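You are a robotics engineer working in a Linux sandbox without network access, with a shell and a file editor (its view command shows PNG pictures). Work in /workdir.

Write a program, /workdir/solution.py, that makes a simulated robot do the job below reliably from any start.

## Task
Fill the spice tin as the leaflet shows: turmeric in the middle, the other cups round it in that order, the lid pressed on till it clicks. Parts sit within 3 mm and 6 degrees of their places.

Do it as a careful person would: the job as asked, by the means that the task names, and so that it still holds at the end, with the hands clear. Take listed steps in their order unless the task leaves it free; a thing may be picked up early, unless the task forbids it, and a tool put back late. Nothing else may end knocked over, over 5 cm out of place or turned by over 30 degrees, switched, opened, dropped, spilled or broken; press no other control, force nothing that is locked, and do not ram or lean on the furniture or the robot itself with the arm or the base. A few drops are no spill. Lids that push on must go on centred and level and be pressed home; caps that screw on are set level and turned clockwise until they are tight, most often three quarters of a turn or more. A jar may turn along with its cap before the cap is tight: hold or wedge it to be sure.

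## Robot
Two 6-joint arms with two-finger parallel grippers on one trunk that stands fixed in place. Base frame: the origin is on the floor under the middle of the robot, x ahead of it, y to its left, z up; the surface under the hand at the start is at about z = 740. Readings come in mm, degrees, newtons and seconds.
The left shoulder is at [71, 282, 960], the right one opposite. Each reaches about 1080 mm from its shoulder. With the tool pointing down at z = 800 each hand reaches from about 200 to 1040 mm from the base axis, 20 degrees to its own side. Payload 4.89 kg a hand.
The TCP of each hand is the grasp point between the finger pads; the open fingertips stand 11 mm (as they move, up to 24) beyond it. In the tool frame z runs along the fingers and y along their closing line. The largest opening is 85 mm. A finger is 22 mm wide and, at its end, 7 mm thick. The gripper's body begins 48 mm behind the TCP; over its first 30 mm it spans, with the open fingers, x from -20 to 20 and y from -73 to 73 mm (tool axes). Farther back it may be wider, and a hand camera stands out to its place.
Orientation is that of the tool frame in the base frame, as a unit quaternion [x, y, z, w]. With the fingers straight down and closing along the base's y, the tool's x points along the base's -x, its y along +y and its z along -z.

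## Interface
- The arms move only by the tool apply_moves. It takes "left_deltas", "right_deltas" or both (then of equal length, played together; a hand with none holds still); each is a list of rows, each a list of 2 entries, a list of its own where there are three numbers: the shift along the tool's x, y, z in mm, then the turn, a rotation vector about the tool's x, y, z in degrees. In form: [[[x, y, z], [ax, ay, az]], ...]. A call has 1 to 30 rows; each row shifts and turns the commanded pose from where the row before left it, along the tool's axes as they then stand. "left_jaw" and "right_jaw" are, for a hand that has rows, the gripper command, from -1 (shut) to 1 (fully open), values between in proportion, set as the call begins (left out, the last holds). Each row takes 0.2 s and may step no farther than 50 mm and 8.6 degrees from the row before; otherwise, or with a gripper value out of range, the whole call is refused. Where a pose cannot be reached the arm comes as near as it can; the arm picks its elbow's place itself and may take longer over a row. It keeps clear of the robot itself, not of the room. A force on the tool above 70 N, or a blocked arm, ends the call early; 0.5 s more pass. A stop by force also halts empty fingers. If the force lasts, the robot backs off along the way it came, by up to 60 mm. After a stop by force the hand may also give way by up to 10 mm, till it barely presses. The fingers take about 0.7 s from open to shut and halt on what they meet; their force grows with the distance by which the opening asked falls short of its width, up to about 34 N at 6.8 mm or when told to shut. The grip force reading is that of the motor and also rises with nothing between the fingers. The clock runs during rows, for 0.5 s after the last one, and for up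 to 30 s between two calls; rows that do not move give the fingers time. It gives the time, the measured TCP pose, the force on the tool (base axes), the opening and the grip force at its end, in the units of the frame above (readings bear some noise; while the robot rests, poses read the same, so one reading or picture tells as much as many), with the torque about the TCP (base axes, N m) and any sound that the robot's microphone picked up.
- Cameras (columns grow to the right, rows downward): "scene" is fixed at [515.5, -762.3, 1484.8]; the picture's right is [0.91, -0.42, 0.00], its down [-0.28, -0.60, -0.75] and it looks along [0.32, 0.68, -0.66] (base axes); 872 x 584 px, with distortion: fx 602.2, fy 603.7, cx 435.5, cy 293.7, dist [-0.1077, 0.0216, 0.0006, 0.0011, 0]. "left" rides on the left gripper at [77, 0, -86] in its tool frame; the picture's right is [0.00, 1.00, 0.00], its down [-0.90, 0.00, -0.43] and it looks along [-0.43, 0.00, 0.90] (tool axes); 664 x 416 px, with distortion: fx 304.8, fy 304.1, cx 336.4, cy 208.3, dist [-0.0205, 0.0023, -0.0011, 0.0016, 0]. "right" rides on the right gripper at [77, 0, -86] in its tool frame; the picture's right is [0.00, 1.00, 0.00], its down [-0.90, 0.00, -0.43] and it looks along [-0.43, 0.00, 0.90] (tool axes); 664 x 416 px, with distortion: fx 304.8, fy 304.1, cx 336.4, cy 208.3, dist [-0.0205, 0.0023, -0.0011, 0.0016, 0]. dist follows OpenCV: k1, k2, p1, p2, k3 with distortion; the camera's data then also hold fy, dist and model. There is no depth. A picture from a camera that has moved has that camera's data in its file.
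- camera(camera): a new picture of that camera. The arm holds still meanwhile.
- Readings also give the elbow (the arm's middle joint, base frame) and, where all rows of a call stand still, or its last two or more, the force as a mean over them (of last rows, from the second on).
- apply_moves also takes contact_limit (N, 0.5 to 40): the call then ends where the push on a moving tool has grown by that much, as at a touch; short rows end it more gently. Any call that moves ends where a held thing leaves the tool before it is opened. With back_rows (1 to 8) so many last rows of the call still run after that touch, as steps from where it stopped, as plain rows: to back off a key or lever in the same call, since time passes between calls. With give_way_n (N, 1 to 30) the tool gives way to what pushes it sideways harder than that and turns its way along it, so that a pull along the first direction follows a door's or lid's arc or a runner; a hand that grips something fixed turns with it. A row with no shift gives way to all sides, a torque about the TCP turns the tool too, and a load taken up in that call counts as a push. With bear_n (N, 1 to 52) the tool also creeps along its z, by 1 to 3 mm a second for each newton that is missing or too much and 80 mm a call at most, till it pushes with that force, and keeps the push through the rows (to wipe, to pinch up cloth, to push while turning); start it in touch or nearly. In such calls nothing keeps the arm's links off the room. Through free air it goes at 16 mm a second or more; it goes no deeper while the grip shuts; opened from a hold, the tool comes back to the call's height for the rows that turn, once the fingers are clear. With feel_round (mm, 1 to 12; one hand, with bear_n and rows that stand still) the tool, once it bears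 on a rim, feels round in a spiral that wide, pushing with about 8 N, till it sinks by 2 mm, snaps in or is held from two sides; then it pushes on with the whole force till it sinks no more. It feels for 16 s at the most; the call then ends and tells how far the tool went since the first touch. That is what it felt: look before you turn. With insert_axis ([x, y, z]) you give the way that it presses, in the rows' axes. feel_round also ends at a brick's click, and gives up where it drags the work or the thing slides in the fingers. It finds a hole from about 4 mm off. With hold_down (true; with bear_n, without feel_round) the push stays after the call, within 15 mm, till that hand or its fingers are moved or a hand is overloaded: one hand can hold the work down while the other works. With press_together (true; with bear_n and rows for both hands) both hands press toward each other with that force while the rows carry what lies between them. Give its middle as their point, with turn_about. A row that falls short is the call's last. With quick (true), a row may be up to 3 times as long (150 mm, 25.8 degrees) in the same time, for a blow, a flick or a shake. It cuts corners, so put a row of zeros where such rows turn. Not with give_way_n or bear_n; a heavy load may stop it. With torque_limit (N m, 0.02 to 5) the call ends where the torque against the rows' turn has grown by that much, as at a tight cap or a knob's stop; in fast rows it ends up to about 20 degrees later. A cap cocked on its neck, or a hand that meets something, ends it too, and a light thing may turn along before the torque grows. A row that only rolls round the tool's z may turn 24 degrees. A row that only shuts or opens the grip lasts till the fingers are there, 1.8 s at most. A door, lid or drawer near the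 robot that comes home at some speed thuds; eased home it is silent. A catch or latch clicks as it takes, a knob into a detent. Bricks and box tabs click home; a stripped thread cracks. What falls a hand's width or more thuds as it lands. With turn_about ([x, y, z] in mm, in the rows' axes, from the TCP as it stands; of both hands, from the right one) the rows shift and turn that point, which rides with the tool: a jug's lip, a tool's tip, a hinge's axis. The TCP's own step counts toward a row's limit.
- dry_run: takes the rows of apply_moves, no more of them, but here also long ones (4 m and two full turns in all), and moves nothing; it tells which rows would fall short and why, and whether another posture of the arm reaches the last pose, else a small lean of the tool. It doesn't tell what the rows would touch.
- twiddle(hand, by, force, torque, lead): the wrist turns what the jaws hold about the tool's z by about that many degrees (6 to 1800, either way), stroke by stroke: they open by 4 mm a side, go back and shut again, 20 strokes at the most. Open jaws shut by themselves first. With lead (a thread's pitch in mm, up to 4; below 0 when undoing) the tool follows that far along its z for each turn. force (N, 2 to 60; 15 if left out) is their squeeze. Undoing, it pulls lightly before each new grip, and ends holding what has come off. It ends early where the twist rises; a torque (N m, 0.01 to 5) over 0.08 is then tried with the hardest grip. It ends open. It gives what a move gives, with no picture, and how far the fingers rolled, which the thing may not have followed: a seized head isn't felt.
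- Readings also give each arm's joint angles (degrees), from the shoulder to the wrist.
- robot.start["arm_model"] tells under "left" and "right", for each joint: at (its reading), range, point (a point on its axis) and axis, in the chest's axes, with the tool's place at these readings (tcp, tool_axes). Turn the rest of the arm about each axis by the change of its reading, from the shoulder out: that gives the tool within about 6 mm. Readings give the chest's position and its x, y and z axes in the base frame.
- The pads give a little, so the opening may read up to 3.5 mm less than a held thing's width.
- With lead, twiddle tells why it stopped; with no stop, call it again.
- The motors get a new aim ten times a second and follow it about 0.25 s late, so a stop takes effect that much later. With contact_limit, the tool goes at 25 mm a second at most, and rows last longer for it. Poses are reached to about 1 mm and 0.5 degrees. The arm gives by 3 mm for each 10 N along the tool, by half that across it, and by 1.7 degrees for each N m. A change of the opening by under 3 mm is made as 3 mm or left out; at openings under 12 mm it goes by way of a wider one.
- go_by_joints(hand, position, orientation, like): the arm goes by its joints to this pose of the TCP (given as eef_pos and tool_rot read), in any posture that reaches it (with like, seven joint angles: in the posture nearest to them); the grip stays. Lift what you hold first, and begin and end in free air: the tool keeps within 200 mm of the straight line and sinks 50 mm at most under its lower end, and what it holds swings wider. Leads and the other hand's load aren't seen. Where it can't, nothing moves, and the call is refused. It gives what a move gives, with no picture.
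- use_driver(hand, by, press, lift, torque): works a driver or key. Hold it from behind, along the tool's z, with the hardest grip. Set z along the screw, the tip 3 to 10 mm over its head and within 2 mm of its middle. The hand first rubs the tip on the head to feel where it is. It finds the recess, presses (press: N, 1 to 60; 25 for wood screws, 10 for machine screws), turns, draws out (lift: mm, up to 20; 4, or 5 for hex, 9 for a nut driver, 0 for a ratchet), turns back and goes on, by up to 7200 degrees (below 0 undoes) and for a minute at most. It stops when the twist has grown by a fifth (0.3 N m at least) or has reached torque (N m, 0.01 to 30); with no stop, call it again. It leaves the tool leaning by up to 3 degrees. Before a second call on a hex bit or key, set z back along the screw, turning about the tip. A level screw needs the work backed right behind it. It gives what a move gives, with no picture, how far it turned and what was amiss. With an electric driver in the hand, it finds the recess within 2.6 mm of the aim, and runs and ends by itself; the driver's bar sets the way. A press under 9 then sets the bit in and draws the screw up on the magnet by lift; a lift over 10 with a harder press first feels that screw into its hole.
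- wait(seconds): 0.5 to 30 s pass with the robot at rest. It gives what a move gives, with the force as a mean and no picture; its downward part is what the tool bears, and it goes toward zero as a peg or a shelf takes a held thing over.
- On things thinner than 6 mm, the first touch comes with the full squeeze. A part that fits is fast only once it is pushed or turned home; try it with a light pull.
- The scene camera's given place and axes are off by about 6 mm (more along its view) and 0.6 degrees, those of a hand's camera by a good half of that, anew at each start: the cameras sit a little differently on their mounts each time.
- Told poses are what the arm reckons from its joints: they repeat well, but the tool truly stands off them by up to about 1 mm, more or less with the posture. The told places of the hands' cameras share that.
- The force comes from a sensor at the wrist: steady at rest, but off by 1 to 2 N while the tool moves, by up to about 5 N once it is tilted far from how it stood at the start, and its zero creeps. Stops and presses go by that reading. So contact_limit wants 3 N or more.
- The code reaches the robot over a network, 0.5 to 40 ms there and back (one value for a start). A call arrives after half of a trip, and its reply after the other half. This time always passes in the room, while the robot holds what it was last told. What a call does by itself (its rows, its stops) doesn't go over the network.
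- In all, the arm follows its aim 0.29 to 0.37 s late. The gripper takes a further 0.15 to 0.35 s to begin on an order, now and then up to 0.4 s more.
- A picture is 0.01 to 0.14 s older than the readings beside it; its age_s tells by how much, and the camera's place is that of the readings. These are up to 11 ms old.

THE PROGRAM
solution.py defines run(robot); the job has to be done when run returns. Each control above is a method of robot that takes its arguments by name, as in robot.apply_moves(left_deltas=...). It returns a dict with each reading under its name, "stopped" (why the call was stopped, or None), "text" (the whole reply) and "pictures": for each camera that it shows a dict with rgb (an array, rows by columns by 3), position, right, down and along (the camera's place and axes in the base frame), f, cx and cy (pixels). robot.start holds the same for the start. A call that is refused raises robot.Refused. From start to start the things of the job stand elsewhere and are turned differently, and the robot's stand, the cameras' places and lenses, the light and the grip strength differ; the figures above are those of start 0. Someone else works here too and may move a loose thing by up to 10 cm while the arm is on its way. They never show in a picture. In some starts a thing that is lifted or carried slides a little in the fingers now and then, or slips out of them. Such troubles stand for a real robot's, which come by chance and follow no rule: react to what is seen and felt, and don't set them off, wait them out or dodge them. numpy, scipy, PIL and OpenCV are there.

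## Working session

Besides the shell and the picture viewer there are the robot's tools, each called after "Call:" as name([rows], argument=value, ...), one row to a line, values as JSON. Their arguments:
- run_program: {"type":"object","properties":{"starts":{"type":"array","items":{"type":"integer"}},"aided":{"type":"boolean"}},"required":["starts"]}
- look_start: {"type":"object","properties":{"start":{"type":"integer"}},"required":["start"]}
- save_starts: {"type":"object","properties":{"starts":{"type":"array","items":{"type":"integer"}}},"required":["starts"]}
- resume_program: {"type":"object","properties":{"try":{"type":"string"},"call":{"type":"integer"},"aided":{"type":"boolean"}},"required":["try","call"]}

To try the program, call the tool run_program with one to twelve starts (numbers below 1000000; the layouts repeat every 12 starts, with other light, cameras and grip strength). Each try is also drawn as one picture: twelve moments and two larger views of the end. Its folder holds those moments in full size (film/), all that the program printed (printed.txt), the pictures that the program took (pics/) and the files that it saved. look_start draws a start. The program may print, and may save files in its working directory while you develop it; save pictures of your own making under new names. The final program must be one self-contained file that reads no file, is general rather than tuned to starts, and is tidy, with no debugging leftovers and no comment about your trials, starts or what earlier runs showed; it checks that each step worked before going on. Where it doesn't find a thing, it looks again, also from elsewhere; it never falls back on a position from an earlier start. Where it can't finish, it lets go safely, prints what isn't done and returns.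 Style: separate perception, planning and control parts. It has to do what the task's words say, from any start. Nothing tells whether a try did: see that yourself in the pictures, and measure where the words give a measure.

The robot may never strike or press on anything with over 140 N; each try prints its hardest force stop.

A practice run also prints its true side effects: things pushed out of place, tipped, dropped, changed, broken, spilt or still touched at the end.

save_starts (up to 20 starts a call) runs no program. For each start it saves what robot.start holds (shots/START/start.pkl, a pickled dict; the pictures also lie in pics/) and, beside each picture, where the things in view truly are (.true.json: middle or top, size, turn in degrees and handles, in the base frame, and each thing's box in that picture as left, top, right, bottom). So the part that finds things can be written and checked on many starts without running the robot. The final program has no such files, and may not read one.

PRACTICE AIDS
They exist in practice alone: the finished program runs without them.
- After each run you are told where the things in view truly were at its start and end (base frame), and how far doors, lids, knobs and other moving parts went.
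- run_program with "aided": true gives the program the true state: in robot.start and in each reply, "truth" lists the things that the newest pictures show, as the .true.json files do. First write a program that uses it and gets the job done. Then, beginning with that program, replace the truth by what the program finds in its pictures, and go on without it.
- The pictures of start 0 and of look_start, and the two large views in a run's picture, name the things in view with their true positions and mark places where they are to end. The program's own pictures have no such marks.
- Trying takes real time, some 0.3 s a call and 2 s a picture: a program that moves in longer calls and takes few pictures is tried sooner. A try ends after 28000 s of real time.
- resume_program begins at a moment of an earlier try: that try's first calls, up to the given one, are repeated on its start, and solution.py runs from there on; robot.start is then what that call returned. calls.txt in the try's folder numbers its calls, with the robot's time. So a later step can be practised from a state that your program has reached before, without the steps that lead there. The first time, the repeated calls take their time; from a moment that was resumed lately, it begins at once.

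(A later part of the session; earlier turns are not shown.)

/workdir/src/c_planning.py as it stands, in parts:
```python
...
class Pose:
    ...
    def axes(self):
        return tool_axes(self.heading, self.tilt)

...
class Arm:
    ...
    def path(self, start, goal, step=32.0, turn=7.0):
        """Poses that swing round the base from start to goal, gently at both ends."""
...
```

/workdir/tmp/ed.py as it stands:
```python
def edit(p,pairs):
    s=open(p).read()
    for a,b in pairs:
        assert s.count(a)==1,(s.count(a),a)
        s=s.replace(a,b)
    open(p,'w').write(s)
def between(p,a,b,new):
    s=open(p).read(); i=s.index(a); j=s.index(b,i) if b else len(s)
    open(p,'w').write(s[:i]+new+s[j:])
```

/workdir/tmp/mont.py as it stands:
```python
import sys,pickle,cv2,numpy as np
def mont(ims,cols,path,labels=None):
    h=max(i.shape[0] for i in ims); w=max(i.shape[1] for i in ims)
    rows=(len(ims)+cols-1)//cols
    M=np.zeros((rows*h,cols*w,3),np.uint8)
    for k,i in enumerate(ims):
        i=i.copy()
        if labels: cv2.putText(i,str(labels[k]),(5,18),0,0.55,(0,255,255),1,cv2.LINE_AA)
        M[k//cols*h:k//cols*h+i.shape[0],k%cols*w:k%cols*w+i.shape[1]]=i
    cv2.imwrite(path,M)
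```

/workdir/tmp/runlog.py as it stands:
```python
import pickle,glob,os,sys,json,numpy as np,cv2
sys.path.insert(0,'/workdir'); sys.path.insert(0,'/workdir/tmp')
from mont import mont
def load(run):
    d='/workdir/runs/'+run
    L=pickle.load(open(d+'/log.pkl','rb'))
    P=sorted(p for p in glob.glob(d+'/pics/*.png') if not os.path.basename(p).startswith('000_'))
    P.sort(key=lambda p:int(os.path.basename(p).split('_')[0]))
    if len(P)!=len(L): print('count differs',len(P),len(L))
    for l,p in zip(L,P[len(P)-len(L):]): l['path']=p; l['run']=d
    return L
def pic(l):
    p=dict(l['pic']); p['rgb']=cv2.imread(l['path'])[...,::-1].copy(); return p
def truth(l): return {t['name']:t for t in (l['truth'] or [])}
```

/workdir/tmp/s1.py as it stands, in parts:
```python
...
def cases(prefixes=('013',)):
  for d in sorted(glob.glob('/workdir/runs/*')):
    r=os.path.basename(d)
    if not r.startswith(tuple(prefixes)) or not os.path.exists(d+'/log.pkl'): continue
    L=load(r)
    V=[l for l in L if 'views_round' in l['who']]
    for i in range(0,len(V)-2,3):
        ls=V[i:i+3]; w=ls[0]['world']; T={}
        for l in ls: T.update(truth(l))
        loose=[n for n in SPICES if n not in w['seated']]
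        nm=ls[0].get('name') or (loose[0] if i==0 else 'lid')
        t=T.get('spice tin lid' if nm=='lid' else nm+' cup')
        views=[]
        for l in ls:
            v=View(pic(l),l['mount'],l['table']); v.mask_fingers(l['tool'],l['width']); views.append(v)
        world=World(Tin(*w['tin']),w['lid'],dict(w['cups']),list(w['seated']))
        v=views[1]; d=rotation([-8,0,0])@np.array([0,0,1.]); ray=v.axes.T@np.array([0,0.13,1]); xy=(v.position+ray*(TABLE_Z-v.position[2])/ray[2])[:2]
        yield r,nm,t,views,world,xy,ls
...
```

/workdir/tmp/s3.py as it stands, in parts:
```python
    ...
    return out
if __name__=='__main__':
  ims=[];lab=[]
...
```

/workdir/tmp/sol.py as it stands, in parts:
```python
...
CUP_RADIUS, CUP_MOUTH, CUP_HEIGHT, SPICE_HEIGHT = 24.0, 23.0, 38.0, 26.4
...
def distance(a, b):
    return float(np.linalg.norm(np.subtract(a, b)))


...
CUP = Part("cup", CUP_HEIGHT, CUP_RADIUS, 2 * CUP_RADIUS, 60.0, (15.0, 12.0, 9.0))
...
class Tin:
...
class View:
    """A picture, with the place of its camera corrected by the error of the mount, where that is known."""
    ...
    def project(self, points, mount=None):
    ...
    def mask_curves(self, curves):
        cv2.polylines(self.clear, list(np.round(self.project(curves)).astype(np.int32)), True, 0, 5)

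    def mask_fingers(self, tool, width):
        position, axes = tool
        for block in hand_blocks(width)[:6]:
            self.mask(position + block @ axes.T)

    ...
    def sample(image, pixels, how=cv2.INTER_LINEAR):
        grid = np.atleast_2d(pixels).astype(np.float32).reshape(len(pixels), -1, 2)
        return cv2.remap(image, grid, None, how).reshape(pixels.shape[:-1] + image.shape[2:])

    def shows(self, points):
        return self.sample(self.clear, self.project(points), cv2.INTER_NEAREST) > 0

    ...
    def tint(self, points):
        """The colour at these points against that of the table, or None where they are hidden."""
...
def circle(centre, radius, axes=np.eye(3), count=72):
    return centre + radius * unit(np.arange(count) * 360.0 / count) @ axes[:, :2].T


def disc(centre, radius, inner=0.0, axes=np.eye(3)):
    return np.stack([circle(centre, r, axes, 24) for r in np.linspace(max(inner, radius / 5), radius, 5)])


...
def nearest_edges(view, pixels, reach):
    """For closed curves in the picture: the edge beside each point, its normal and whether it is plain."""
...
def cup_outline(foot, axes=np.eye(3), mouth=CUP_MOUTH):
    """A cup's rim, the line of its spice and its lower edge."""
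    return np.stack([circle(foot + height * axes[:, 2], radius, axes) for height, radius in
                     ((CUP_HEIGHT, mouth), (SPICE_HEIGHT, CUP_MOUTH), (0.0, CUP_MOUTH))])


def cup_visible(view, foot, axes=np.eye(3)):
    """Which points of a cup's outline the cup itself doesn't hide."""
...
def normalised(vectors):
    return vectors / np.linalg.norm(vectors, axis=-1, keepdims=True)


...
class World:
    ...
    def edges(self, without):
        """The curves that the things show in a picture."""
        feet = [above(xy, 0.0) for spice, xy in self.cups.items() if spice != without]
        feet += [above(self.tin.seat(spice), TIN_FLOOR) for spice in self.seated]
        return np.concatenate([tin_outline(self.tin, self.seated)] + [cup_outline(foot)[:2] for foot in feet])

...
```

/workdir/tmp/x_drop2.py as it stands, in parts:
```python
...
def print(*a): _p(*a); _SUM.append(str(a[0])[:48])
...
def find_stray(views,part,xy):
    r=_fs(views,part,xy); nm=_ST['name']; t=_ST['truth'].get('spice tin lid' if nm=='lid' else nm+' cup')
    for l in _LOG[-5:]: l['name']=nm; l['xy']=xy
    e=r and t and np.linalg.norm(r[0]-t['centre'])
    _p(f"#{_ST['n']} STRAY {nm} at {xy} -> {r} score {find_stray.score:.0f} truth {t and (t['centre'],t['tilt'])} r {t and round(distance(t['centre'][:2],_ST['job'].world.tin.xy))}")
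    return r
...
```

Call:
run_program(starts=[153,154,155,156,157,158], aided=true)

```text
start 153: the program ran to its end; ended at 730 s after 353 calls; force stops 0; side effects: none; picture: runs/015_start153/film.png
truly, at the start (base frame, mm): spice tin middle [661.0, 106.0, 764.0], turned -161.0 degrees; turmeric cup middle [884.0, 322.0, 759.0], turned -120.0 degrees; chilli cup middle [977.0, 385.0, 759.0], turned 158.0 degrees; salt cup middle [780.0, 364.0, 759.0], turned -29.0 degrees; mustard cup middle [848.0, 181.0, 759.0], turned 12.0 degrees; lentil cup middle [619.0, 276.0, 759.0], turned 75.0 degrees; fennel cup middle [1010.0, 113.0, 759.0], turned 8.0 degrees; cumin cup middle [951.0, 197.0, 759.0], turned 13.0 degrees; spice tin lid middle [802.0, -265.0, 757.0], turned 158.0 degrees
truly, at the end (base frame, mm): spice tin middle [661.0, 106.0, 764.0], turned -161.0 degrees; turmeric cup middle [661.0, 107.0, 764.0], turned -109.0 degrees; chilli cup middle [720.0, 94.0, 764.0], turned 134.0 degrees; salt cup middle [754.0, 285.0, 759.0], turned -129.0 degrees; mustard cup middle [848.0, 181.0, 759.0], turned 12.0 degrees; lentil cup middle [619.0, 276.0, 759.0], turned 75.0 degrees; fennel cup middle [1010.0, 113.0, 759.0], turned 8.0 degrees; cumin cup middle [951.0, 197.0, 759.0], turned 13.0 degrees; spice tin lid middle [802.0, -265.0, 757.0], turned 158.0 degrees
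turmeric! | turmeric: the turmeric isn't where it was | salt! | salt: what the fingers hold doesn't look like th | salt: what the fingers hold doesn't look like th | salt: what the fingers hold doesn't look like th | salt: what the fingers hold doesn't look like th | salt: what the fingers hold doesn't look like th | salt: what the fingers hold doesn't look like th | salt: what the fingers hold doesn't look like th | salt: what the fingers hold doesn't look like th | salt: what the fingers hold doesn't look like th | salt: what the fingers hold doesn't look like th | salt: what the fingers hold doesn't look like th | gave up on the salt | Not done: salt, mustard, lentil, fennel, cumin,

start 154: the program ran to its end; ended at 863 s after 392 calls; force stops 0; side effects: none; picture: runs/015_start154/film.png
truly, at the start (base frame, mm): spice tin middle [839.0, 113.0, 764.0], turned -89.0 degrees; turmeric cup middle [741.0, 363.0, 759.0], turned 31.0 degrees; chilli cup middle [577.0, 144.0, 759.0], turned -92.0 degrees; salt cup middle [835.0, 394.0, 759.0], turned -3.0 degrees; mustard cup middle [1024.0, 441.0, 759.0], turned -102.0 degrees; lentil cup middle [1057.0, 365.0, 759.0], turned -5.0 degrees; fennel cup middle [941.0, 398.0, 759.0], turned 36.0 degrees; cumin cup middle [910.0, 288.0, 759.0], turned -97.0 degrees; spice tin lid middle [850.0, -176.0, 757.0], turned 144.0 degrees
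truly, at the end (base frame, mm): 
turmeric: the left camera's views of the tin don | chilli! | salt! | mustard! | mustard: the left hand fell short of its goal | mustard: the fingers met something over the must | mustard: the mustard isn't where it was | mustard: the mustard isn't where it was | mustard: the mustard isn't where it was | mustard: the mustard isn't where it was | mustard: the mustard isn't where it was | mustard: the mustard isn't where it was | mustard: the mustard isn't where it was | mustard: the mustard isn't where it was | gave up on the mustard | Not done: mustard, lentil, fennel, cumin, lid

start 155: the program ran to its end; ended at 1321 s after 566 calls; force stops 0; side effects: none; picture: runs/015_start155/film.png
truly, at the start (base frame, mm): spice tin middle [754.0, -51.0, 764.0], turned -86.0 degrees; turmeric cup middle [807.0, 188.0, 759.0], turned -89.0 degrees; chilli cup middle [629.0, 264.0, 759.0], turned -45.0 degrees; salt cup middle [953.0, 330.0, 759.0], turned 150.0 degrees; mustard cup middle [738.0, 293.0, 759.0], turned -113.0 degrees; lentil cup middle [980.0, 221.0, 759.0], turned -13.0 degrees; fennel cup middle [695.0, 151.0, 759.0], turned 125.0 degrees; cumin cup middle [944.0, 59.0, 759.0], turned 111.0 degrees; spice tin lid middle [851.0, -307.0, 757.0], turned 69.0 degrees
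truly, at the end (base frame, mm): spice tin middle [754.0, -51.0, 764.0], turned -86.0 degrees; turmeric cup middle [782.0, 2.0, 772.0], turned -83.0 degrees; chilli cup middle [629.0, 264.0, 759.0], turned -45.0 degrees; salt cup middle [953.0, 330.0, 759.0], turned 150.0 degrees; mustard cup middle [738.0, 293.0, 759.0], turned -113.0 degrees; lentil cup middle [980.0, 221.0, 759.0], turned -13.0 degrees; fennel cup middle [695.0, 151.0, 759.0], turned 125.0 degrees; cumin cup middle [944.0, 59.0, 759.0], turned 111.0 degrees; spice tin lid middle [851.0, -307.0, 757.0], turned 69.0 degrees
turmeric! | turmeric: the fingers met something over the tur | turmeric: the fingers met something over the tur | turmeric: the fingers met something over the tur | turmeric: the fingers met something over the tur | turmeric: the fingers met something over the tur | turmeric: the fingers met something over the tur | turmeric: the fingers met something over the tur | turmeric: the fingers met something over the tur | turmeric: the fingers met something over the tur | turmeric: the fingers met something over the tur | turmeric: the fingers met something over the tur | turmeric: the fingers met something over the tur | turmeric: the fingers met something over the tur | turmeric: the fingers met

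start 156: the program ran to its end; ended at 375 s after 165 calls; force stops 0; side effects: none; picture: runs/015_start156/film.png
truly, at the start (base frame, mm): spice tin middle [898.0, -80.0, 764.0], turned -90.0 degrees; turmeric cup middle [613.0, 19.0, 759.0], turned 104.0 degrees; chilli cup middle [1081.0, 190.0, 759.0], turned 128.0 degrees; salt cup middle [822.0, 225.0, 759.0], turned -125.0 degrees; mustard cup middle [757.0, 300.0, 759.0], turned 177.0 degrees; lentil cup middle [742.0, -92.0, 759.0], turned 175.0 degrees; fennel cup middle [905.0, 185.0, 759.0], turned -44.0 degrees; cumin cup middle [728.0, 231.0, 759.0], turned 5.0 degrees; spice tin lid middle [726.0, -352.0, 757.0], turned 107.0 degrees
truly, at the end (base frame, mm): spice tin middle [898.0, -80.0, 764.0], turned -90.0 degrees; turmeric cup middle [898.0, -80.0, 764.0], turned 82.0 degrees; chilli cup middle [1157.0, 170.0, 759.0], turned 127.0 degrees; salt cup middle [822.0, 225.0, 759.0], turned -125.0 degrees; mustard cup middle [757.0, 300.0, 759.0], turned 177.0 degrees; lentil cup middle [742.0, -92.0, 759.0], turned 175.0 degrees; fennel cup middle [905.0, 185.0, 759.0], turned -44.0 degrees; cumin cup middle [728.0, 231.0, 759.0], turned 5.0 degrees; spice tin lid middle [726.0, -352.0, 757.0], turned 107.0 degrees
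turmeric! | chilli: the fingers didn't close on the chilli | chilli: no grip takes the chilli to its place | chilli: no grip takes the chilli to its place | chilli: no grip takes the chilli as it lies | chilli: no grip takes the chilli to its place | chilli: no grip takes the chilli to its place | chilli: no grip takes the chilli to its place | chilli: no grip takes the chilli as it lies | chilli: no grip takes the chilli to its place | chilli: no grip takes the chilli to its place | chilli: no grip takes the chilli to its place | chilli: no grip takes the chilli as it lies | chilli: no grip takes the chilli to its place | chilli: no grip takes the chilli to its place | chilli: no grip takes

start 157: the program ran to its end; ended at 718 s after 368 calls; force stops 0; side effects: none; picture: runs/015_start157/film.png
truly, at the start (base frame, mm): spice tin middle [801.0, 5.0, 764.0], turned -88.0 degrees; turmeric cup middle [691.0, 251.0, 759.0], turned -127.0 degrees; chilli cup middle [1008.0, -78.0, 759.0], turned -99.0 degrees; salt cup middle [792.0, 313.0, 759.0], turned 48.0 degrees; mustard cup middle [954.0, 308.0, 759.0], turned 172.0 degrees; lentil cup middle [950.0, 117.0, 759.0], turned -64.0 degrees; fennel cup middle [849.0, 400.0, 759.0], turned -162.0 degrees; cumin cup middle [775.0, 157.0, 759.0], turned 166.0 degrees; spice tin lid middle [907.0, -331.0, 757.0], turned -75.0 degrees
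truly, at the end (base frame, mm): spice tin middle [801.0, 5.0, 764.0], turned -88.0 degrees; turmeric cup middle [802.0, 4.0, 764.0], turned -142.0 degrees; chilli cup middle [861.0, 7.0, 764.0], turned -120.0 degrees; salt cup middle [833.0, -45.0, 764.0], turned -24.0 degrees; mustard cup middle [773.0, -49.0, 764.0], turned 48.0 degrees; lentil cup middle [740.0, 1.0, 764.0], turned 177.0 degrees; fennel cup middle [769.0, 54.0, 764.0], turned 34.0 degrees; cumin cup middle [829.0, 58.0, 764.0], turned -100.0 degrees; spice tin lid middle [801.0, 5.0, 796.0], turned 25.0 degrees
turmeric! | chilli! | lentil! | fennel! | fennel: the cup has left the fingers | cumin! | lid! | The tin is filled and its lid has clicked.

start 158: the program ran to its end; ended at 518 s after 282 calls; force stops 0; side effects: none; picture: runs/015_start158/film.png
truly, at the start (base frame, mm): spice tin middle [790.0, -45.0, 764.0], turned 178.0 degrees; turmeric cup middle [723.0, 122.0, 759.0], turned 168.0 degrees; chilli cup middle [850.0, 406.0, 759.0], turned 151.0 degrees; salt cup middle [924.0, 293.0, 759.0], turned -58.0 degrees; mustard cup middle [878.0, 174.0, 759.0], turned -28.0 degrees; lentil cup middle [1017.0, -18.0, 759.0], turned -173.0 degrees; fennel cup middle [1050.0, 94.0, 759.0], turned -62.0 degrees; cumin cup middle [770.0, 250.0, 759.0], turned -116.0 degrees; spice tin lid middle [761.0, -315.0, 757.0], turned 46.0 degrees
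truly, at the end (base frame, mm): spice tin middle [790.0, -45.0, 764.0], turned 178.0 degrees; turmeric cup middle [790.0, -46.0, 764.0], turned 157.0 degrees; chilli cup middle [842.0, -18.0, 764.0], turned 180.0 degrees; salt cup middle [841.0, -77.0, 764.0], turned -102.0 degrees; mustard cup middle [787.0, -106.0, 764.0], turned -121.0 degrees; lentil cup middle [737.0, -73.0, 764.0], turned -164.0 degrees; fennel cup middle [739.0, -13.0, 764.0], turned -70.0 degrees; cumin cup middle [792.0, 15.0, 764.0], turned -108.0 degrees; spice tin lid middle [790.0, -45.0, 796.0], turned 66.0 degrees
chilli! | lentil! | cumin! | The tin is filled and its lid has clicked.
```

```bash
cd /workdir && cat > tmp/rs.sh <<'E'
#!/bin/bash
for d in /workdir/runs/$1*; do echo "== ${d##*/}"; grep -E "STRAY|RESCUE|^[a-z]+:|out of reach" $d/dev.txt | sed -e 's/array(//g; s/np.float64//g; s/  */ /g' | cut -c1-190 | head -${2:-14}; done
E
chmod +x tmp/rs.sh; tmp/rs.sh 015 16
```

```text
== 015_start153
turmeric: DROPPED
#62 STRAY turmeric at [712. 162.] -> ([699.82, 154.58, 772.88]), [0.11, 0.62, 0.78])) score 150 truth ([700.0, 154.0, 773.0], 39) r 62
#62 RESCUE left w48.0 o60.0 pick [698.56 152. 786.38] h-116.0 t-12.0 rest [841.83 50.25 772.16] h-108.0 t-48.0
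turmeric: the turmeric isn't where it was
salt: DROPPED
salt: what the fingers hold doesn't look like the salt
salt: what the fingers hold doesn't look like the salt
#165 STRAY salt at [764. 264.] -> ([759.63, 287.86, 756.96]), [0.04, 0.02, 1. ])) score 190 truth ([761.0, 288.0, 759.0], 180) r 207
#165 RESCUE left w48.0 o60.0 pick [760.11 288.11 782.24] h28.0 t0.0 rest [754.66 284.99 784.59] h0.0 t2.0
salt: what the fingers hold doesn't look like the salt
salt: what the fingers hold doesn't look like the salt
salt: what the fingers hold doesn't look like the salt
#217 STRAY salt at [450. 620.] -> None score 49 truth ([756.0, 290.0, 759.0], 180) r 206
#228 STRAY salt at [450. 540.] -> None score 43 truth ([756.0, 290.0, 759.0], 180) r 206
#239 STRAY salt at [757.6 292.39] -> ([754.77, 290.54, 756.67]), [0.04, 0.01, 1. ])) score 198 truth ([756.0, 290.0, 759.0], 180) r 206
#239 RESCUE left w48.0 o60.0 pick [755.19 290.68 781.96] h20.0 t0.0 rest [754.56 284.99 784.38] h0.0 t2.0
== 015_start154
turmeric: the left camera's views of the tin don't agree
chilli: DROPPED
salt: DROPPED
 #126 left [814.5, 114.2, 848.6] F[0.6, -0.8, 0.4] w74.9 ['left hand out of reach, approached as far as the arm can: row 3 (row 3: joint 6 at its end (1 is at the shoulder); short by 14.0 mm
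mustard: DROPPED
mustard: the left hand fell short of its goal
#157 STRAY mustard at [832. 112.] -> ([830.62, 116.99, 774. ]), [ 0.49, 0.82, -0.29])) score 125 truth ([832.0, 119.0, 774.0], 76) r 62
#157 RESCUE left w48.0 o60.0 pick [826.38 110.04 790.81] h60.0 t-12.0 rest [811.92 251.38 778.16] h164.0 t4.0
mustard: the fingers met something over the mustard
#174 STRAY mustard at [832. 112.] -> ([830.76, 117.03, 774.39]), [ 0.47, 0.84, -0.28])) score 124 truth ([832.0, 119.0, 774.0], 76) r 62
#174 RESCUE left w48.0 o60.0 pick [830.76 117.03 788.19] h68.0 t0.0 rest [803.66 253.95 777.38] h164.0 t16.0
mustard: the mustard isn't where it was
mustard: the mustard isn't where it was
#223 STRAY mustard at [800. 248.] -> ([801.1 , 269.71, 764.45]), [-0.95, 0.33, -0.01])) score 185 truth ([801.0, 270.0, 764.0], 90) r 207
#223 RESCUE left w48.0 o60.0 pick [794.22 272.21 776.15] h-20.0 t32.0 rest [776.51 276.67 771.17] h-52.0 t-50.0
mustard: the mustard isn't where it was
== 015_start155
turmeric: DROPPED
#62 STRAY turmeric at [796. -4.] -> ([782.35, 2.63, 773.17]), [ 0.4 , -0.37, 0.84])) score 160 truth ([782.0, 2.0, 772.0], 31) r 59
#62 RESCUE left w48.0 o54.0 pick [789.62 -4.2 800.22] h-44.0 t-12.0 rest [824.29 121.35 787.75] h-12.0 t20.0
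turmeric: the fingers met something over the turmeric
#96 STRAY turmeric at [796. -4.] -> ([782.06, 2.74, 773.33]), [ 0.39, -0.36, 0.85])) score 159 truth ([782.0, 2.0, 772.0], 31) r 59
#96 RESCUE right w48.0 o60.0 pick [792.63 -10.49 797.13] h-56.0 t-38.0 rest [ 917.97 -134.2 790.84] h120.0 t-6.0
turmeric: the fingers met something over the turmeric
#132 STRAY turmeric at [796. -4.] -> ([782.24, 2.44, 772.61]), [ 0.41, -0.36, 0.84])) score 155 truth ([782.0, 2.0, 772.0], 31) r 59
#132 RESCUE right w48.0 o54.0 pick [789.73 -4.11 799.68] h-40.0 t-12.0 rest [824.88 117.06 787.78] h28.0 t20.0
turmeric: the fingers met something over the turmeric
#168 STRAY turmeric at [796. -4.] -> ([782.3 , 2.79, 773.34]), [ 0.39, -0.36, 0.85])) score 157 truth ([782.0, 2.0, 772.0], 31) r 59
#168 RESCUE right w48.0 o54.0 pick [792.22 -6.56 799.21] h-44.0 t-25.0 rest [812.58 133.9 788.62] h28.0 t8.0
turmeric: the fingers met something over the turmeric
#204 STRAY turmeric at [796. -4.] -> ([782.3 , 2.48, 772.97]), [ 0.39, -0.36, 0.84])) score 161 truth ([782.0, 2.0, 772.0], 31) r 59
#204 RESCUE right w48.0 o54.0 pick [789.66 -4.07 800.09] h-40.0 t-12.0 rest [824.62 117.29 787.83] h24.0 t20.0
turmeric: the fingers met something over the turmeric
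== 015_start156
turmeric: DROPPED
chilli: the fingers didn't close on the chilli
chilli: no grip takes the chilli to its place
chilli: no grip takes the chilli to its place
#83 STRAY chilli at [1157.07 174.27] -> ([1156.3 , 169.22, 758.32]), [ 0.03, -0.03, 1. ])) score 121 truth ([1157.0, 170.0, 759.0], 0) r 363
chilli: no grip takes the chilli as it lies
chilli: no grip takes the chilli to its place
chilli: no grip takes the chilli to its place
chilli: no grip takes the chilli to its place
#110 STRAY chilli at [1157.1 174.15] -> ([1156.15, 168.78, 758.66]), [ 0.04, -0.02, 1. ])) score 116 truth ([1157.0, 170.0, 759.0], 0) r 363
chilli: no grip takes the chilli as it lies
chilli: no grip takes the chilli to its place
chilli: no grip takes the chilli to its place
chilli: no grip takes the chilli to its place
#137 STRAY chilli at [1157.18 174.3 ] -> ([1155.31, 169.31, 759.43]), [ 0.03, -0.01, 1. ])) score 117 truth ([1157.0, 170.0, 759.0], 0) r 363
chilli: no grip takes the chilli as it lies
== 015_start157
turmeric: DROPPED
chilli: DROPPED
lentil: DROPPED
#171 STRAY lentil at [834. 42.] -> ([828.9 , 57.29, 773.1 ]), [-0.39, -0.77, 0.51])) score 143 truth ([829.0, 58.0, 774.0], 60) r 61
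#171 RESCUE left w48.0 o60.0 pick [828.9 57.29 786.9 ] h72.0 t0.0 rest [893.27 175.05 772.36] h72.0 t-50.0
fennel: DROPPED
fennel: the cup has left the fingers
cumin: DROPPED
lid: DROPPED
#328 STRAY lid at [ 824. -112.] -> ([809.27, -98.65, 792.4 ]), [ 0.08, -0.36, 0.93])) score 746 truth ([809.0, -98.0, 794.0], 22) r 102
#328 RESCUE right w28.0 o40.0 pick [ 810.58 -105.41 817.02] h-80.0 t-12.0 rest [ 902.16 -240.09 783.65] h4.0 t10.0
== 015_start158
chilli: DROPPED
#83 STRAY chilli at [810. 82.] -> ([808.34, 104.06, 764.34]), [0.17, 0.99, 0.02])) score 172 truth ([808.0, 103.0, 764.0], 90) r 149
#83 RESCUE left w48.0 o60.0 pick [810.18 114.47 773.21] h80.0 t-50.0 rest [758.21 128.43 773.49] h116.0 t32.0
lentil: DROPPED
cumin: DROPPED
```

```bash
cd /workdir && grep -n -A8 "PLAN chilli" runs/015_start156/dev.txt | head -14 | cut -c1-260; echo; grep -A3 "RESCUE" runs/015_start155/dev.txt | grep -v STRAY | head -12 | cut -c1-220; echo; grep -A2 -B2 "RESCUE" runs/015_start154/dev.txt | head -9 | cut -c1-220; tail -12 runs/015_start154/dev.txt | cut -c1-200; python3 - <<'E'
import sys; sys.path.insert(0,'tmp')
from runlog import *
L=load('015_start156'); 
for l in L:
    t=truth(l).get('chilli cup')
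    if l['n']<75: print(l['n'],l['cam'],l['who'][-2],t and t['centre'],end=' | ')
ims=[cv2.imread(l['path']) for l in L if 'pick' in l['who']][-1:]
L=load('015_start155'); ims+=[cv2.imread(l['path']) for l in L if l.get('name')][1:4]
mont(ims,2,'tmp/m.png')
E
```

```text
23:#53 PLAN chilli [1080.    193.25] Transfer(grip=Grip(hand='left', tilt=-40.0, depth=15.0), pick_heading=np.float64(148.0), place_heading=np.float64(-180.0), rest=None)
24-chilli: the fingers didn't close on the chilli
25-chilli: no grip takes the chilli to its place
26-   #64 fit_tin [930.03 232.92  25.98  -0.  ] d[ 0.03 -0.23 -1.04] sup 0.21/104 ([898.0, -80.0, 764.0], 0, -90.0)
27-   #66 fit_tin [896.15 -82.7   -0.43   0.  ] d[ 0.15  0.16 -0.44] sup 0.91/221 ([898.0, -80.0, 764.0], 0, -90.0)
28-   #70 fit_lid [1118.47   76.08] d[2.47 0.08] sup 0.51/71 
29-chilli: no grip takes the chilli to its place
30-#83 STRAY chilli at [1157.07  174.27] -> (array([1156.3 ,  169.22,  758.32]), array([ 0.03, -0.03,  1.  ])) score 121 truth ([1157.0, 170.0, 759.0], 0) r 363
31-chilli: no grip takes the chilli as it lies

#62 RESCUE left w48.0 o54.0 pick [789.62  -4.2  800.22] h-44.0 t-12.0 rest [824.29 121.35 787.75] h-12.0 t20.0
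   #66 left [789.0, -4.1, 803.8] F[-0.3, 0.2, 1.4] w54.3 ['stopped in row 9 (left the force on the tool changed by as much as w']
turmeric: the fingers met something over the turmeric
   #69 fit_tin [754.44 -51.58   3.74   0.  ] d[ 0.44 -0.44 -0.01] sup 0.89/362 ([754.0, -51.0, 764.0], 0, -86.0)
--
#96 RESCUE right w48.0 o60.0 pick [792.63 -10.49 797.13] h-56.0 t-38.0 rest [ 917.97 -134.2   790.84] h120.0 t-6.0
   #100 right [793.0, -10.1, 804.4] F[-0.4, 0.6, 2.4] w59.9 ['stopped in row 9 (righ: the force on the tool changed by as much as ']
turmeric: the fingers met something over the turmeric
#132 RESCUE right w48.0 o54.0 pick [789.73  -4.11 799.68] h-40.0 t-12.0 rest [824.88 117.06 787.78] h28.0 t20.0
   #136 right [789.6, -4.0, 805.1] F[-0.3, 0.2, 2.3] w54.3 ['stopped in row 9 (righ: the force on the tool changed by as much as ']
turmeric: the fingers met something over the turmeric
#168 RESCUE right w48.0 o54.0 pick [792.22  -6.56 799.21] h-44.0 t-25.0 rest [812.58 133.9  788.62] h28.0 t8.0

   #134 fit_lid [ 851.38 -177.97] d[-0.62  0.03] sup 0.83/111 
#157 STRAY mustard at [832. 112.] -> (array([830.62, 116.99, 774.  ]), array([ 0.49,  0.82, -0.29])) score 125 truth ([832.0, 119.0, 774.0], 76) r 62
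#157 RESCUE left w48.0 o60.0 pick [826.38 110.04 790.81] h60.0 t-12.0 rest [811.92 251.38 778.16] h164.0 t4.0
   #160 left [826.2, 109.9, 799.8] F[-0.4, -0.2, 0.6] w60.4 ['stopped in row 9 (left the force on the tool changed by as much as w']
mustard: the fingers met something over the mustard
#174 STRAY mustard at [832. 112.] -> (array([830.76, 117.03, 774.39]), array([ 0.47,  0.84, -0.28])) score 124 truth ([832.0, 119.0, 774.0], 76) r 62
#174 RESCUE left w48.0 o60.0 pick [830.76 117.03 788.19] h68.0 t0.0 rest [803.66 253.95 777.38] h164.0 t16.0
   #181 left [804.4, 253.5, 777.4] F[0.6, -0.2, 0.6] w48.1 ['stopped in row 16 (lef: the force on the tool changed by as much as ']
#185 PLAN mustard [ 854.36 -168.02] Transfer(grip=Grip(hand='right', tilt=0.0, depth=15.0), pick_heading=np.float64(20.0), place_heading=np.float64(-128.0), rest=None)
#344 PLAN mustard [ 853.34 -166.28] Transfer(grip=Grip(hand='right', tilt=0.0, depth=15.0), pick_heading=np.float64(36.0), place_heading=np.float64(-128.0), rest=None)
mustard: the mustard isn't where it was
#349 PLAN mustard [ 853.09 -164.92] Transfer(grip=Grip(hand='right', tilt=0.0, depth=15.0), pick_heading=np.float64(44.0), place_heading=np.float64(-128.0), rest=None)
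mustard: the mustard isn't where it was
   #355 fit_tin [803.6   63.47 -59.28   0.  ] d[ 0.46 -0.25  0.48] sup 0.82/168 ([802.0, 66.0, 764.0], 0, -89.0)
   #357 fit_lid [859.02  63.26] d[-0.98 -0.74] sup 0.43/78 
   #359 fit_lid [ 851.05 -177.99] d[-0.95  0.01] sup 0.80/106 
#382 STRAY mustard at [768.85 286.54] -> (array([769.43, 285.57, 757.6 ]), array([0.02, 0.02, 1.  ])) score 181 truth ([770.0, 286.0, 759.0], 180) r 225
#382 RESCUE left w48.0 o60.0 pick [769.69 285.8  782.9 ] h40.0 t0.0 rest [769.46 285.01 784.42] h0.0 t2.0
   #389 left [769.1, 285.4, 782.7] F[-0.1, -0.6, -0.1] w47.7 ['stopped in row 16 (lef: the force on the tool changed by as much as ']
gave up on the mustard
Not done: mustard, lentil, fennel, cumin, lid
3 scene views_of_table [1081.0, 190.0, 759.0] | 5 left calibrate [1081.0, 190.0, 759.0] | 7 left calibrate [1081.0, 190.0, 759.0] | 9 left calibrate [1081.0, 190.0, 759.0] | 13 right calibrate [1081.0, 190.0, 759.0] | 15 right calibrate [1081.0, 190.0, 759.0] | 17 right calibrate [1081.0, 190.0, 759.0] | 19 scene align_scene [1081.0, 190.0, 759.0] | 20 scene views_of_table [1081.0, 190.0, 759.0] | 22 right pick [1081.0, 190.0, 759.0] | 26 right sight_hold [1081.0, 190.0, 759.0] | 32 scene views_of_table [1081.0, 190.0, 759.0] | 34 right pick [1081.0, 190.0, 759.0] | 38 right sight_hold [1081.0, 190.0, 759.0] | 41 right look_past [1081.0, 190.0, 759.0] | 44 right look_past [1081.0, 190.0, 759.0] | 50 right seat_cup [1081.0, 190.0, 759.0] | 53 scene views_of_table [1081.0, 190.0, 759.0] | 55 left pick [1081.0, 190.0, 759.0] | 62 scene views_of_table [1157.0, 170.0, 759.0] | 64 left views_of_table [1157.0, 170.0, 759.0] | 66 left views_of_table [1157.0, 170.0, 759.0] | 68 left views_of_table [1157.0, 170.0, 759.0] | 70 left views_of_table [1157.0, 170.0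, 759.0] | 72 scene views_of_table [1157.0, 170.0, 759.0] | 73 scene sight_stray [1157.0, 170.0, 759.0] | 
```

View /workdir/tmp/m.png

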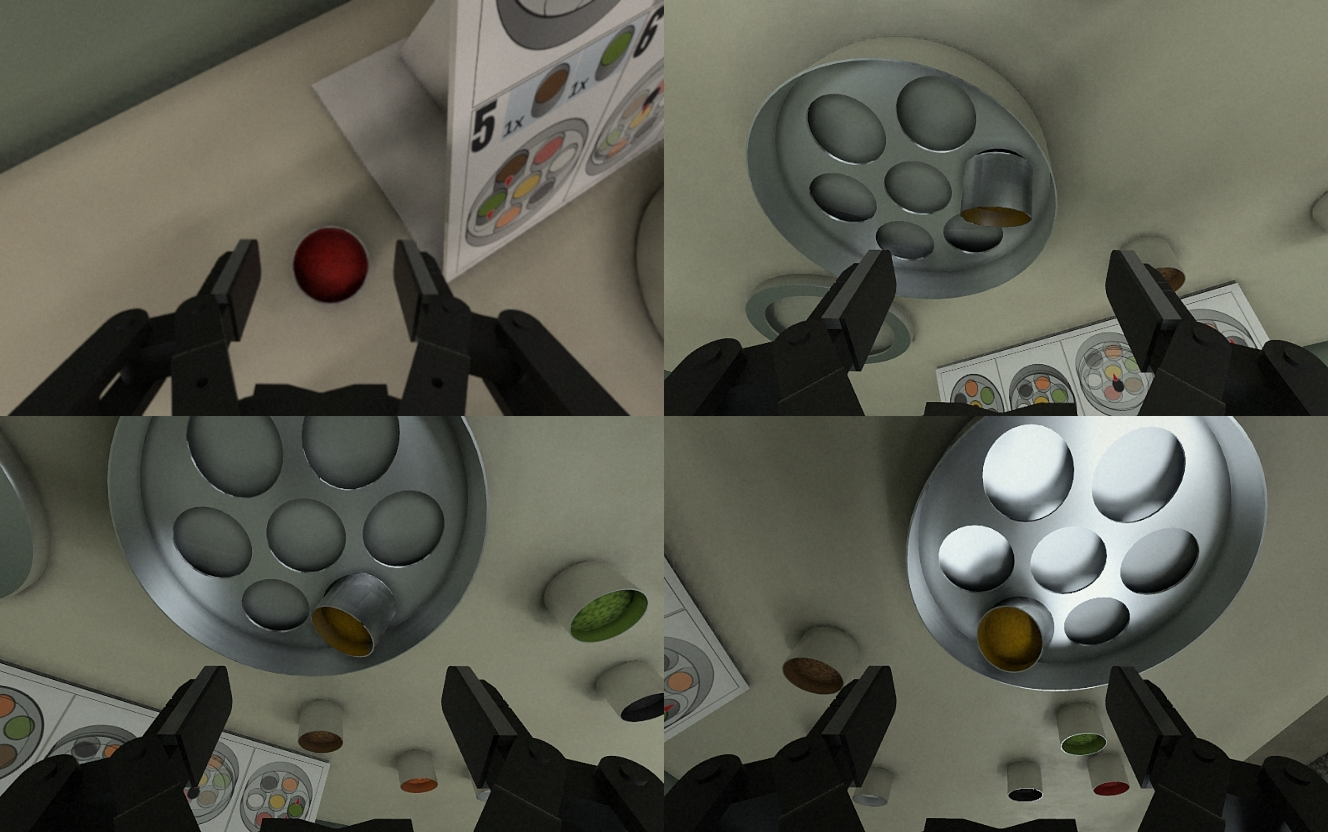

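```bash
cd /workdir && cat > tmp/s5.py <<'E'
import sys,time; sys.path.insert(0,'/workdir/tmp')
from runlog import *
from sol import *
np.set_printoptions(precision=2,suppress=True,linewidth=200)
def cases(prefixes):
  for d in sorted(glob.glob('/workdir/runs/*')):
    r=os.path.basename(d)
    if not r.startswith(tuple(prefixes)) or not os.path.exists(d+'/log.pkl'): continue
    L=load(r); V=[l for l in L if l.get('name')]; last=None
    for i in range(0,len(V)-4,5):
        ls=V[i:i+5]; w=ls[0]['world']; T={}
        for l in ls: T.update(truth(l))
        nm=ls[0]['name']; t=T.get('spice tin lid' if nm=='lid' else nm+' cup')
        key=(nm,t and tuple(np.round(np.array(t['centre'])/8)),t and t['tilt']//10,tuple(np.round(ls[0]['xy']/30)))
        if key==last: continue
        last=key
        world=World(Tin(*w['tin']),w['lid'],dict(w['cups']),list(w['seated'])); views=[]
        for l in ls:
            v=View(pic(l),l['mount'],l['table']); v.mask_fingers(l['tool'],l['width']); v.mask_curves(world.edges(nm)); views.append(v)
        yield r[-3:]+'#%d'%ls[-1]['n'],nm,t,views,world,ls[0]['xy']
if __name__=='__main__':
  ims=[];lab=[]
  for r,nm,t,views,world,xy in cases(sys.argv[1:]):
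    if nm=='lid' or not t or distance(xy,t['centre'][:2])>50 or nm not in('salt','mustard'): continue
    for v in views:
        p=v.project(np.array(t['centre']))
        im=cv2.getRectSubPix(v.rgb[...,::-1].astype(np.uint8),(100,100),tuple(map(float,p)))
        ims.append(cv2.resize(im,None,fx=1.6,fy=1.6,interpolation=cv2.INTER_CUBIC)); lab.append(r+' %d'%t['tilt'])
  L=load('015_start153')
  for l in [l for l in L if 'sight_hold' in l['who']][-13:][:5]:
        ims.append(cv2.imread(l['path'])[170:330,256:416]); lab.append(str(l['n']))
  mont(ims,10,'tmp/m.png',lab)
E
python3 tmp/s5.py 015; grep -E "fit_cup" runs/015_start153/dev.txt | cut -c1-100 | head -12
```

```text
   #27 fit_cup [883.   324.1   23.23] d[-0.16 -0.19  0.03] sup 0.86/109 
   #85 fit_cup [792.39 -15.26  23.15] d[-0.26 -0.3  -0.05] sup 0.80/101 
   #107 fit_cup [975.86 386.54  22.92] d[-0.11 -0.11 -0.28] sup 0.85/109 
   #128 fit_cup [778.79 365.74  23.36] d[-0.21 -0.39  0.16] sup 0.82/105 
   #140 fit_cup [761.83 288.16  23.18] d[-0.22  0.6  -0.02] sup 0.46/58 
   #150 fit_cup [761.62 288.77  23.01] d[-0.74  0.61 -0.19] sup 0.45/57 
   #182 fit_cup [756.2  287.7   22.93] d[-0.67  0.47 -0.27] sup 0.43/54 
   #192 fit_cup [756.54 289.45  22.96] d[-0.14 -0.37 -0.24] sup 0.46/58 
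   #202 fit_cup [756.68 291.07  22.96] d[-0.68  0.28 -0.24] sup 0.48/60 
   #256 fit_cup [756.41 287.36  22.95] d[ 0.03 -0.06 -0.25] sup 0.41/52 
   #266 fit_cup [756.44 287.95  23.06] d[ 0.24 -0.16 -0.14] sup 0.48/60 
   #276 fit_cup [756.47 290.08  23.01] d[-0.42 -0.01 -0.19] sup 0.48/60 
```

View /workdir/tmp/m.png

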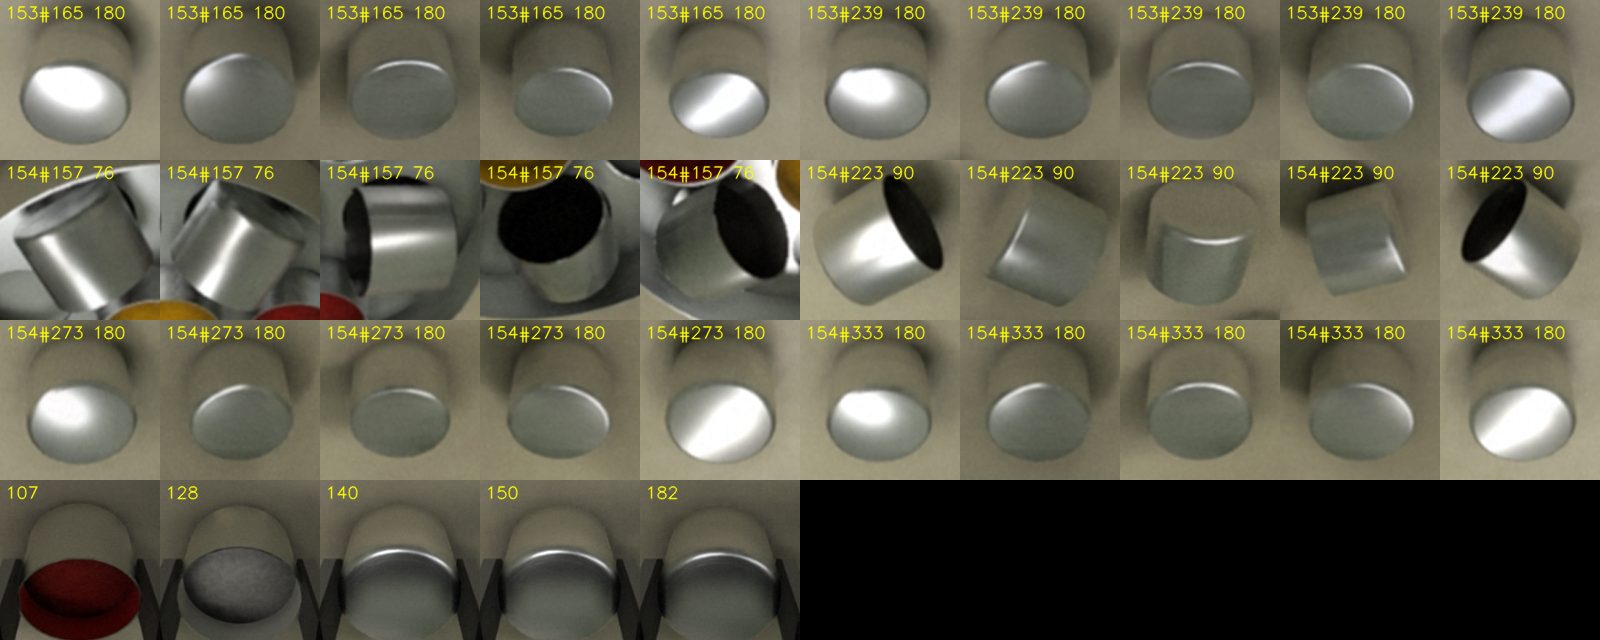

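```bash
cd /workdir && cat > tmp/s6.py <<'E'
from s5 import *
import s1,sol
def frame(up):
    a=normalised(np.cross(up,[0.3,0.7,0.1])); return np.stack([a,np.cross(up,a),up],1)
def crease(v,foot,axes):
    seen=cup_visible(v,foot,axes)[1]; line=cup_outline(foot,axes)[1]
    seen&=v.shows(line)
    if seen.sum()<8: return np.nan
    wall=circle(foot+(SPICE_HEIGHT+3)*axes[:,2],CUP_MOUTH,axes); top=circle(foot+SPICE_HEIGHT*axes[:,2],CUP_MOUTH-1.5,axes)
    a,b=(np.log(v.sample(v.smooth,v.project(p)).mean(-1)+10) for p in (wall,top))
    return np.median((a-b)[seen])
def allcases():
    yield from cases(sys.argv[1:])
    for r,nm,t,views,world,xy,ls in s1.cases():
        if t: yield r[-3:],nm,t,views,world,np.array(t['centre'][:2])
if __name__=='__main__':
  for r,nm,t,views,world,xy in allcases():
    if nm=='lid' or not t or distance(xy,t['centre'][:2])>40: continue
    f=find_stray(views,CUP,np.array(t['centre'][:2]))
    if not f: continue
    m,u=f; l=np.degrees(np.arccos(u[2]))
    if abs(l-t['tilt'])>abs(180-l-t['tilt']): u=-u
    print(r,nm,t['tilt'])
    for nme,w in (('  M',u),('  F',-u)):
        ax=frame(w); s=''
        for v in views:
            c=normalised(v.position-m-19*w)@w
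            if c>0.25:
                ti=v.tint(disc(m+19*w,17,axes=ax)); s+=' |%.1f %s c%.2f'%(c,'None' if ti is None else ' '.join('%.2f'%x for x in ti),crease(v,m-19*w,ax))
        if s: print(nme,s)
E
cd tmp; python3 s6.py 015
```

```text
153#62 turmeric 39
  M  |0.8 0.27 1.56 -0.66 c0.31 |1.0 0.28 1.64 -0.78 c0.24 |0.7 0.26 1.46 -1.02 c0.20
153#165 salt 180
  F  |0.8 -0.04 -0.15 0.71 c-0.11 |0.8 -0.06 -0.06 -0.09 c-0.02 |0.7 -0.07 -0.04 -0.12 c-0.02 |0.7 -0.08 -0.05 -0.08 c-0.04 |0.7 -0.06 -0.17 0.78 c-0.15
153#239 salt 180
  F  |0.8 -0.05 -0.14 0.52 c-0.10 |0.7 -0.07 -0.06 -0.05 c-0.03 |0.7 -0.07 -0.04 -0.11 c-0.01 |0.7 -0.07 -0.05 -0.01 c-0.02 |0.8 -0.06 -0.17 0.69 c-0.13
154#157 mustard 76
  M  |0.8 -0.00 0.01 -2.27 c0.19 |0.6 0.03 -0.01 -1.65 c0.30
  F  |0.3 -0.04 -0.14 0.03 c-0.14 |0.3 -0.07 -0.01 -0.64 c-0.01
154#223 mustard 90
  M  |0.3 0.01 0.05 0.02 c0.02 |0.6 0.01 0.05 0.01 c0.00
  F  |0.3 -0.01 0.05 -1.44 c-0.03 |0.4 0.01 0.07 -1.82 c0.09
154#273 mustard 180
  F  |0.8 -0.04 -0.13 0.52 c-0.09 |0.7 -0.05 -0.03 -0.05 c-0.02 |0.7 -0.05 -0.02 -0.00 c-0.03 |0.7 -0.06 -0.02 0.06 c-0.03 |0.8 -0.03 -0.16 0.92 c-0.08
154#333 mustard 180
  F  |0.7 -0.04 -0.13 0.59 c-0.09 |0.7 -0.05 -0.04 -0.03 c-0.02 |0.7 -0.06 -0.02 0.01 c-0.02 |0.7 -0.05 -0.03 0.07 c-0.02 |0.7 -0.03 -0.17 0.92 c-0.13
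155#62 turmeric 31
  M  |0.4 0.25 1.03 -1.00 c0.07 |0.3 0.21 0.49 -0.86 c0.17 |0.5 0.27 1.20 -1.31 c0.23 |0.9 0.30 1.42 -1.00 c0.16 |1.0 0.29 1.30 -0.69 c0.43
156#83 chilli 0
  M  |0.5 None cnan |0.5 1.09 -0.01 -1.02 c-0.06 |0.5 1.12 -0.03 -1.04 c-0.06 |0.5 1.16 -0.02 -1.03 c-0.11 |0.5 None cnan
157#171 lentil 60
  M  |0.3 0.58 0.51 -1.15 c0.24 |0.9 0.64 0.67 -1.34 c0.48 |0.9 0.62 0.58 -0.95 c0.23
158#83 chilli 90
  M  |0.5 1.11 0.05 -1.47 c0.19
  F  |0.5 -0.00 0.06 -0.50 c-0.02 |0.6 -0.00 0.02 -0.25 c0.01
141 lentil 86
  M  |0.3 0.54 0.39 -0.93 c0.16
  F  |0.3 -0.08 -0.06 -0.39 c0.01
142 chilli 0
  M  |0.8 1.20 0.04 -0.88 c-0.23 |0.9 1.17 0.04 -0.88 c0.13 |0.6 1.14 0.03 -0.82 c-0.11
143 mustard 44
  M  |0.7 0.04 -0.07 -1.21 c-0.19
145 salt 0
  M  |0.6 -0.04 -0.09 -0.22 c0.21 |0.7 -0.03 -0.10 -0.07 c0.01 |0.8 -0.03 -0.12 0.24 c-0.13
146 salt 180
  F  |0.5 None cnan |0.5 -0.08 -0.02 -0.12 c0.00 |0.7 -0.05 -0.04 -0.08 c-0.01
147 salt 55
  M  |1.0 -0.02 -0.09 -0.14 cnan |0.7 -0.01 -0.07 -0.31 c0.17
148 mustard 0
  M  |0.6 0.06 -0.03 -1.56 c-0.04 |0.8 0.08 -0.04 -1.48 c-0.01 |0.9 0.07 -0.08 -1.26 c-0.01
149 cumin 0
  M  |0.6 0.30 0.38 -1.21 c0.18 |0.8 0.29 0.35 -1.15 c0.14 |0.9 0.28 0.33 -1.02 c0.22
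150 chilli 0
  M  |0.4 1.04 0.02 -1.08 c-0.25 |0.4 1.00 0.00 -1.05 c-0.20 |0.5 None c0.11
152 turmeric 90
  M  |0.7 -0.00 0.02 -0.14 c0.03
```

```bash
cd /workdir && python3 - <<'E'
import sys; sys.path.insert(0,'/workdir/tmp')
from ed import *
edit('tmp/s6.py',[("""    wall=circle""","""    return nearest_edges(v,v.project(line),3.0)[2][seen].mean()
    wall=circle"""),("' |%.1f %s c%.2f'%(c,'None' if ti is None else ' '.join('%.2f'%x for x in ti),crease(v,m-19*w,ax))","' |%.1f c%.2f'%(c,crease(v,m-19*w,ax))"),("    print(r,nm,t['tilt'])","    print('\\n',r,nm,t['tilt'],end='')"),("print(nme,s)","print(nme,s,end='')")])
E
cd tmp; python3 s6.py 015; echo; cd ..; cat runs/0{09,10,12}_*/dev.txt | grep fit_cup | sed 's/.*sup //; s/\/.*//' | sort -n | awk '{a[NR]=$1} END{print NR, a[1],a[2],a[3],a[5],a[10],a[int(NR/10)],a[int(NR/2)]}'
```

```text
 153#62 turmeric 39  M  |0.8 c0.92 |1.0 c1.00 |0.7 c1.00
 153#165 salt 180  F  |0.8 c0.93 |0.8 c0.03 |0.7 c0.07 |0.7 c0.14 |0.7 c0.64
 153#239 salt 180  F  |0.8 c0.90 |0.7 c0.31 |0.7 c0.07 |0.7 c0.24 |0.8 c0.76
 154#157 mustard 76  M  |0.8 c0.00 |0.6 c0.83  F  |0.3 c1.00 |0.3 c0.67
 154#223 mustard 90  M  |0.3 c1.00 |0.6 c0.00  F  |0.3 c0.12 |0.4 c0.23
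 154#273 mustard 180  F  |0.8 c0.83 |0.7 c0.17 |0.7 c0.36 |0.7 c0.25 |0.8 c0.69
 154#333 mustard 180  F  |0.7 c0.97 |0.7 c0.25 |0.7 c0.36 |0.7 c0.32 |0.7 c0.75
 155#62 turmeric 31  M  |0.4 c1.00 |0.3 c0.78 |0.5 c0.96 |0.9 c1.00 |1.0 c1.00
 156#83 chilli 0  M  |0.5 cnan |0.5 c0.80 |0.5 c0.92 |0.5 c0.94 |0.5 cnan
 157#171 lentil 60  M  |0.3 c0.93 |0.9 c0.94 |0.9 c0.88
 158#83 chilli 90  M  |0.5 c0.56  F  |0.5 c0.04 |0.6 c0.22
 141 lentil 86  M  |0.3 c0.76  F  |0.3 c0.82
 142 chilli 0  M  |0.8 c0.79 |0.9 c0.93 |0.6 c0.93
 143 mustard 44  M  |0.7 c0.86
 145 salt 0  M  |0.6 c1.00 |0.7 c0.82 |0.8 c1.00
 146 salt 180  F  |0.5 cnan |0.5 c0.42 |0.7 c0.00
 147 salt 55  M  |1.0 cnan |0.7 c1.00
 148 mustard 0  M  |0.6 c0.48 |0.8 c0.29 |0.9 c0.17
 149 cumin 0  M  |0.6 c0.85 |0.8 c0.57 |0.9 c0.66
 150 chilli 0  M  |0.4 c0.88 |0.4 c0.90 |0.5 c1.00
 152 turmeric 90  M  |0.7 c0.89
263 0.55 0.57 0.60 0.62 0.65 0.70 0.86
```

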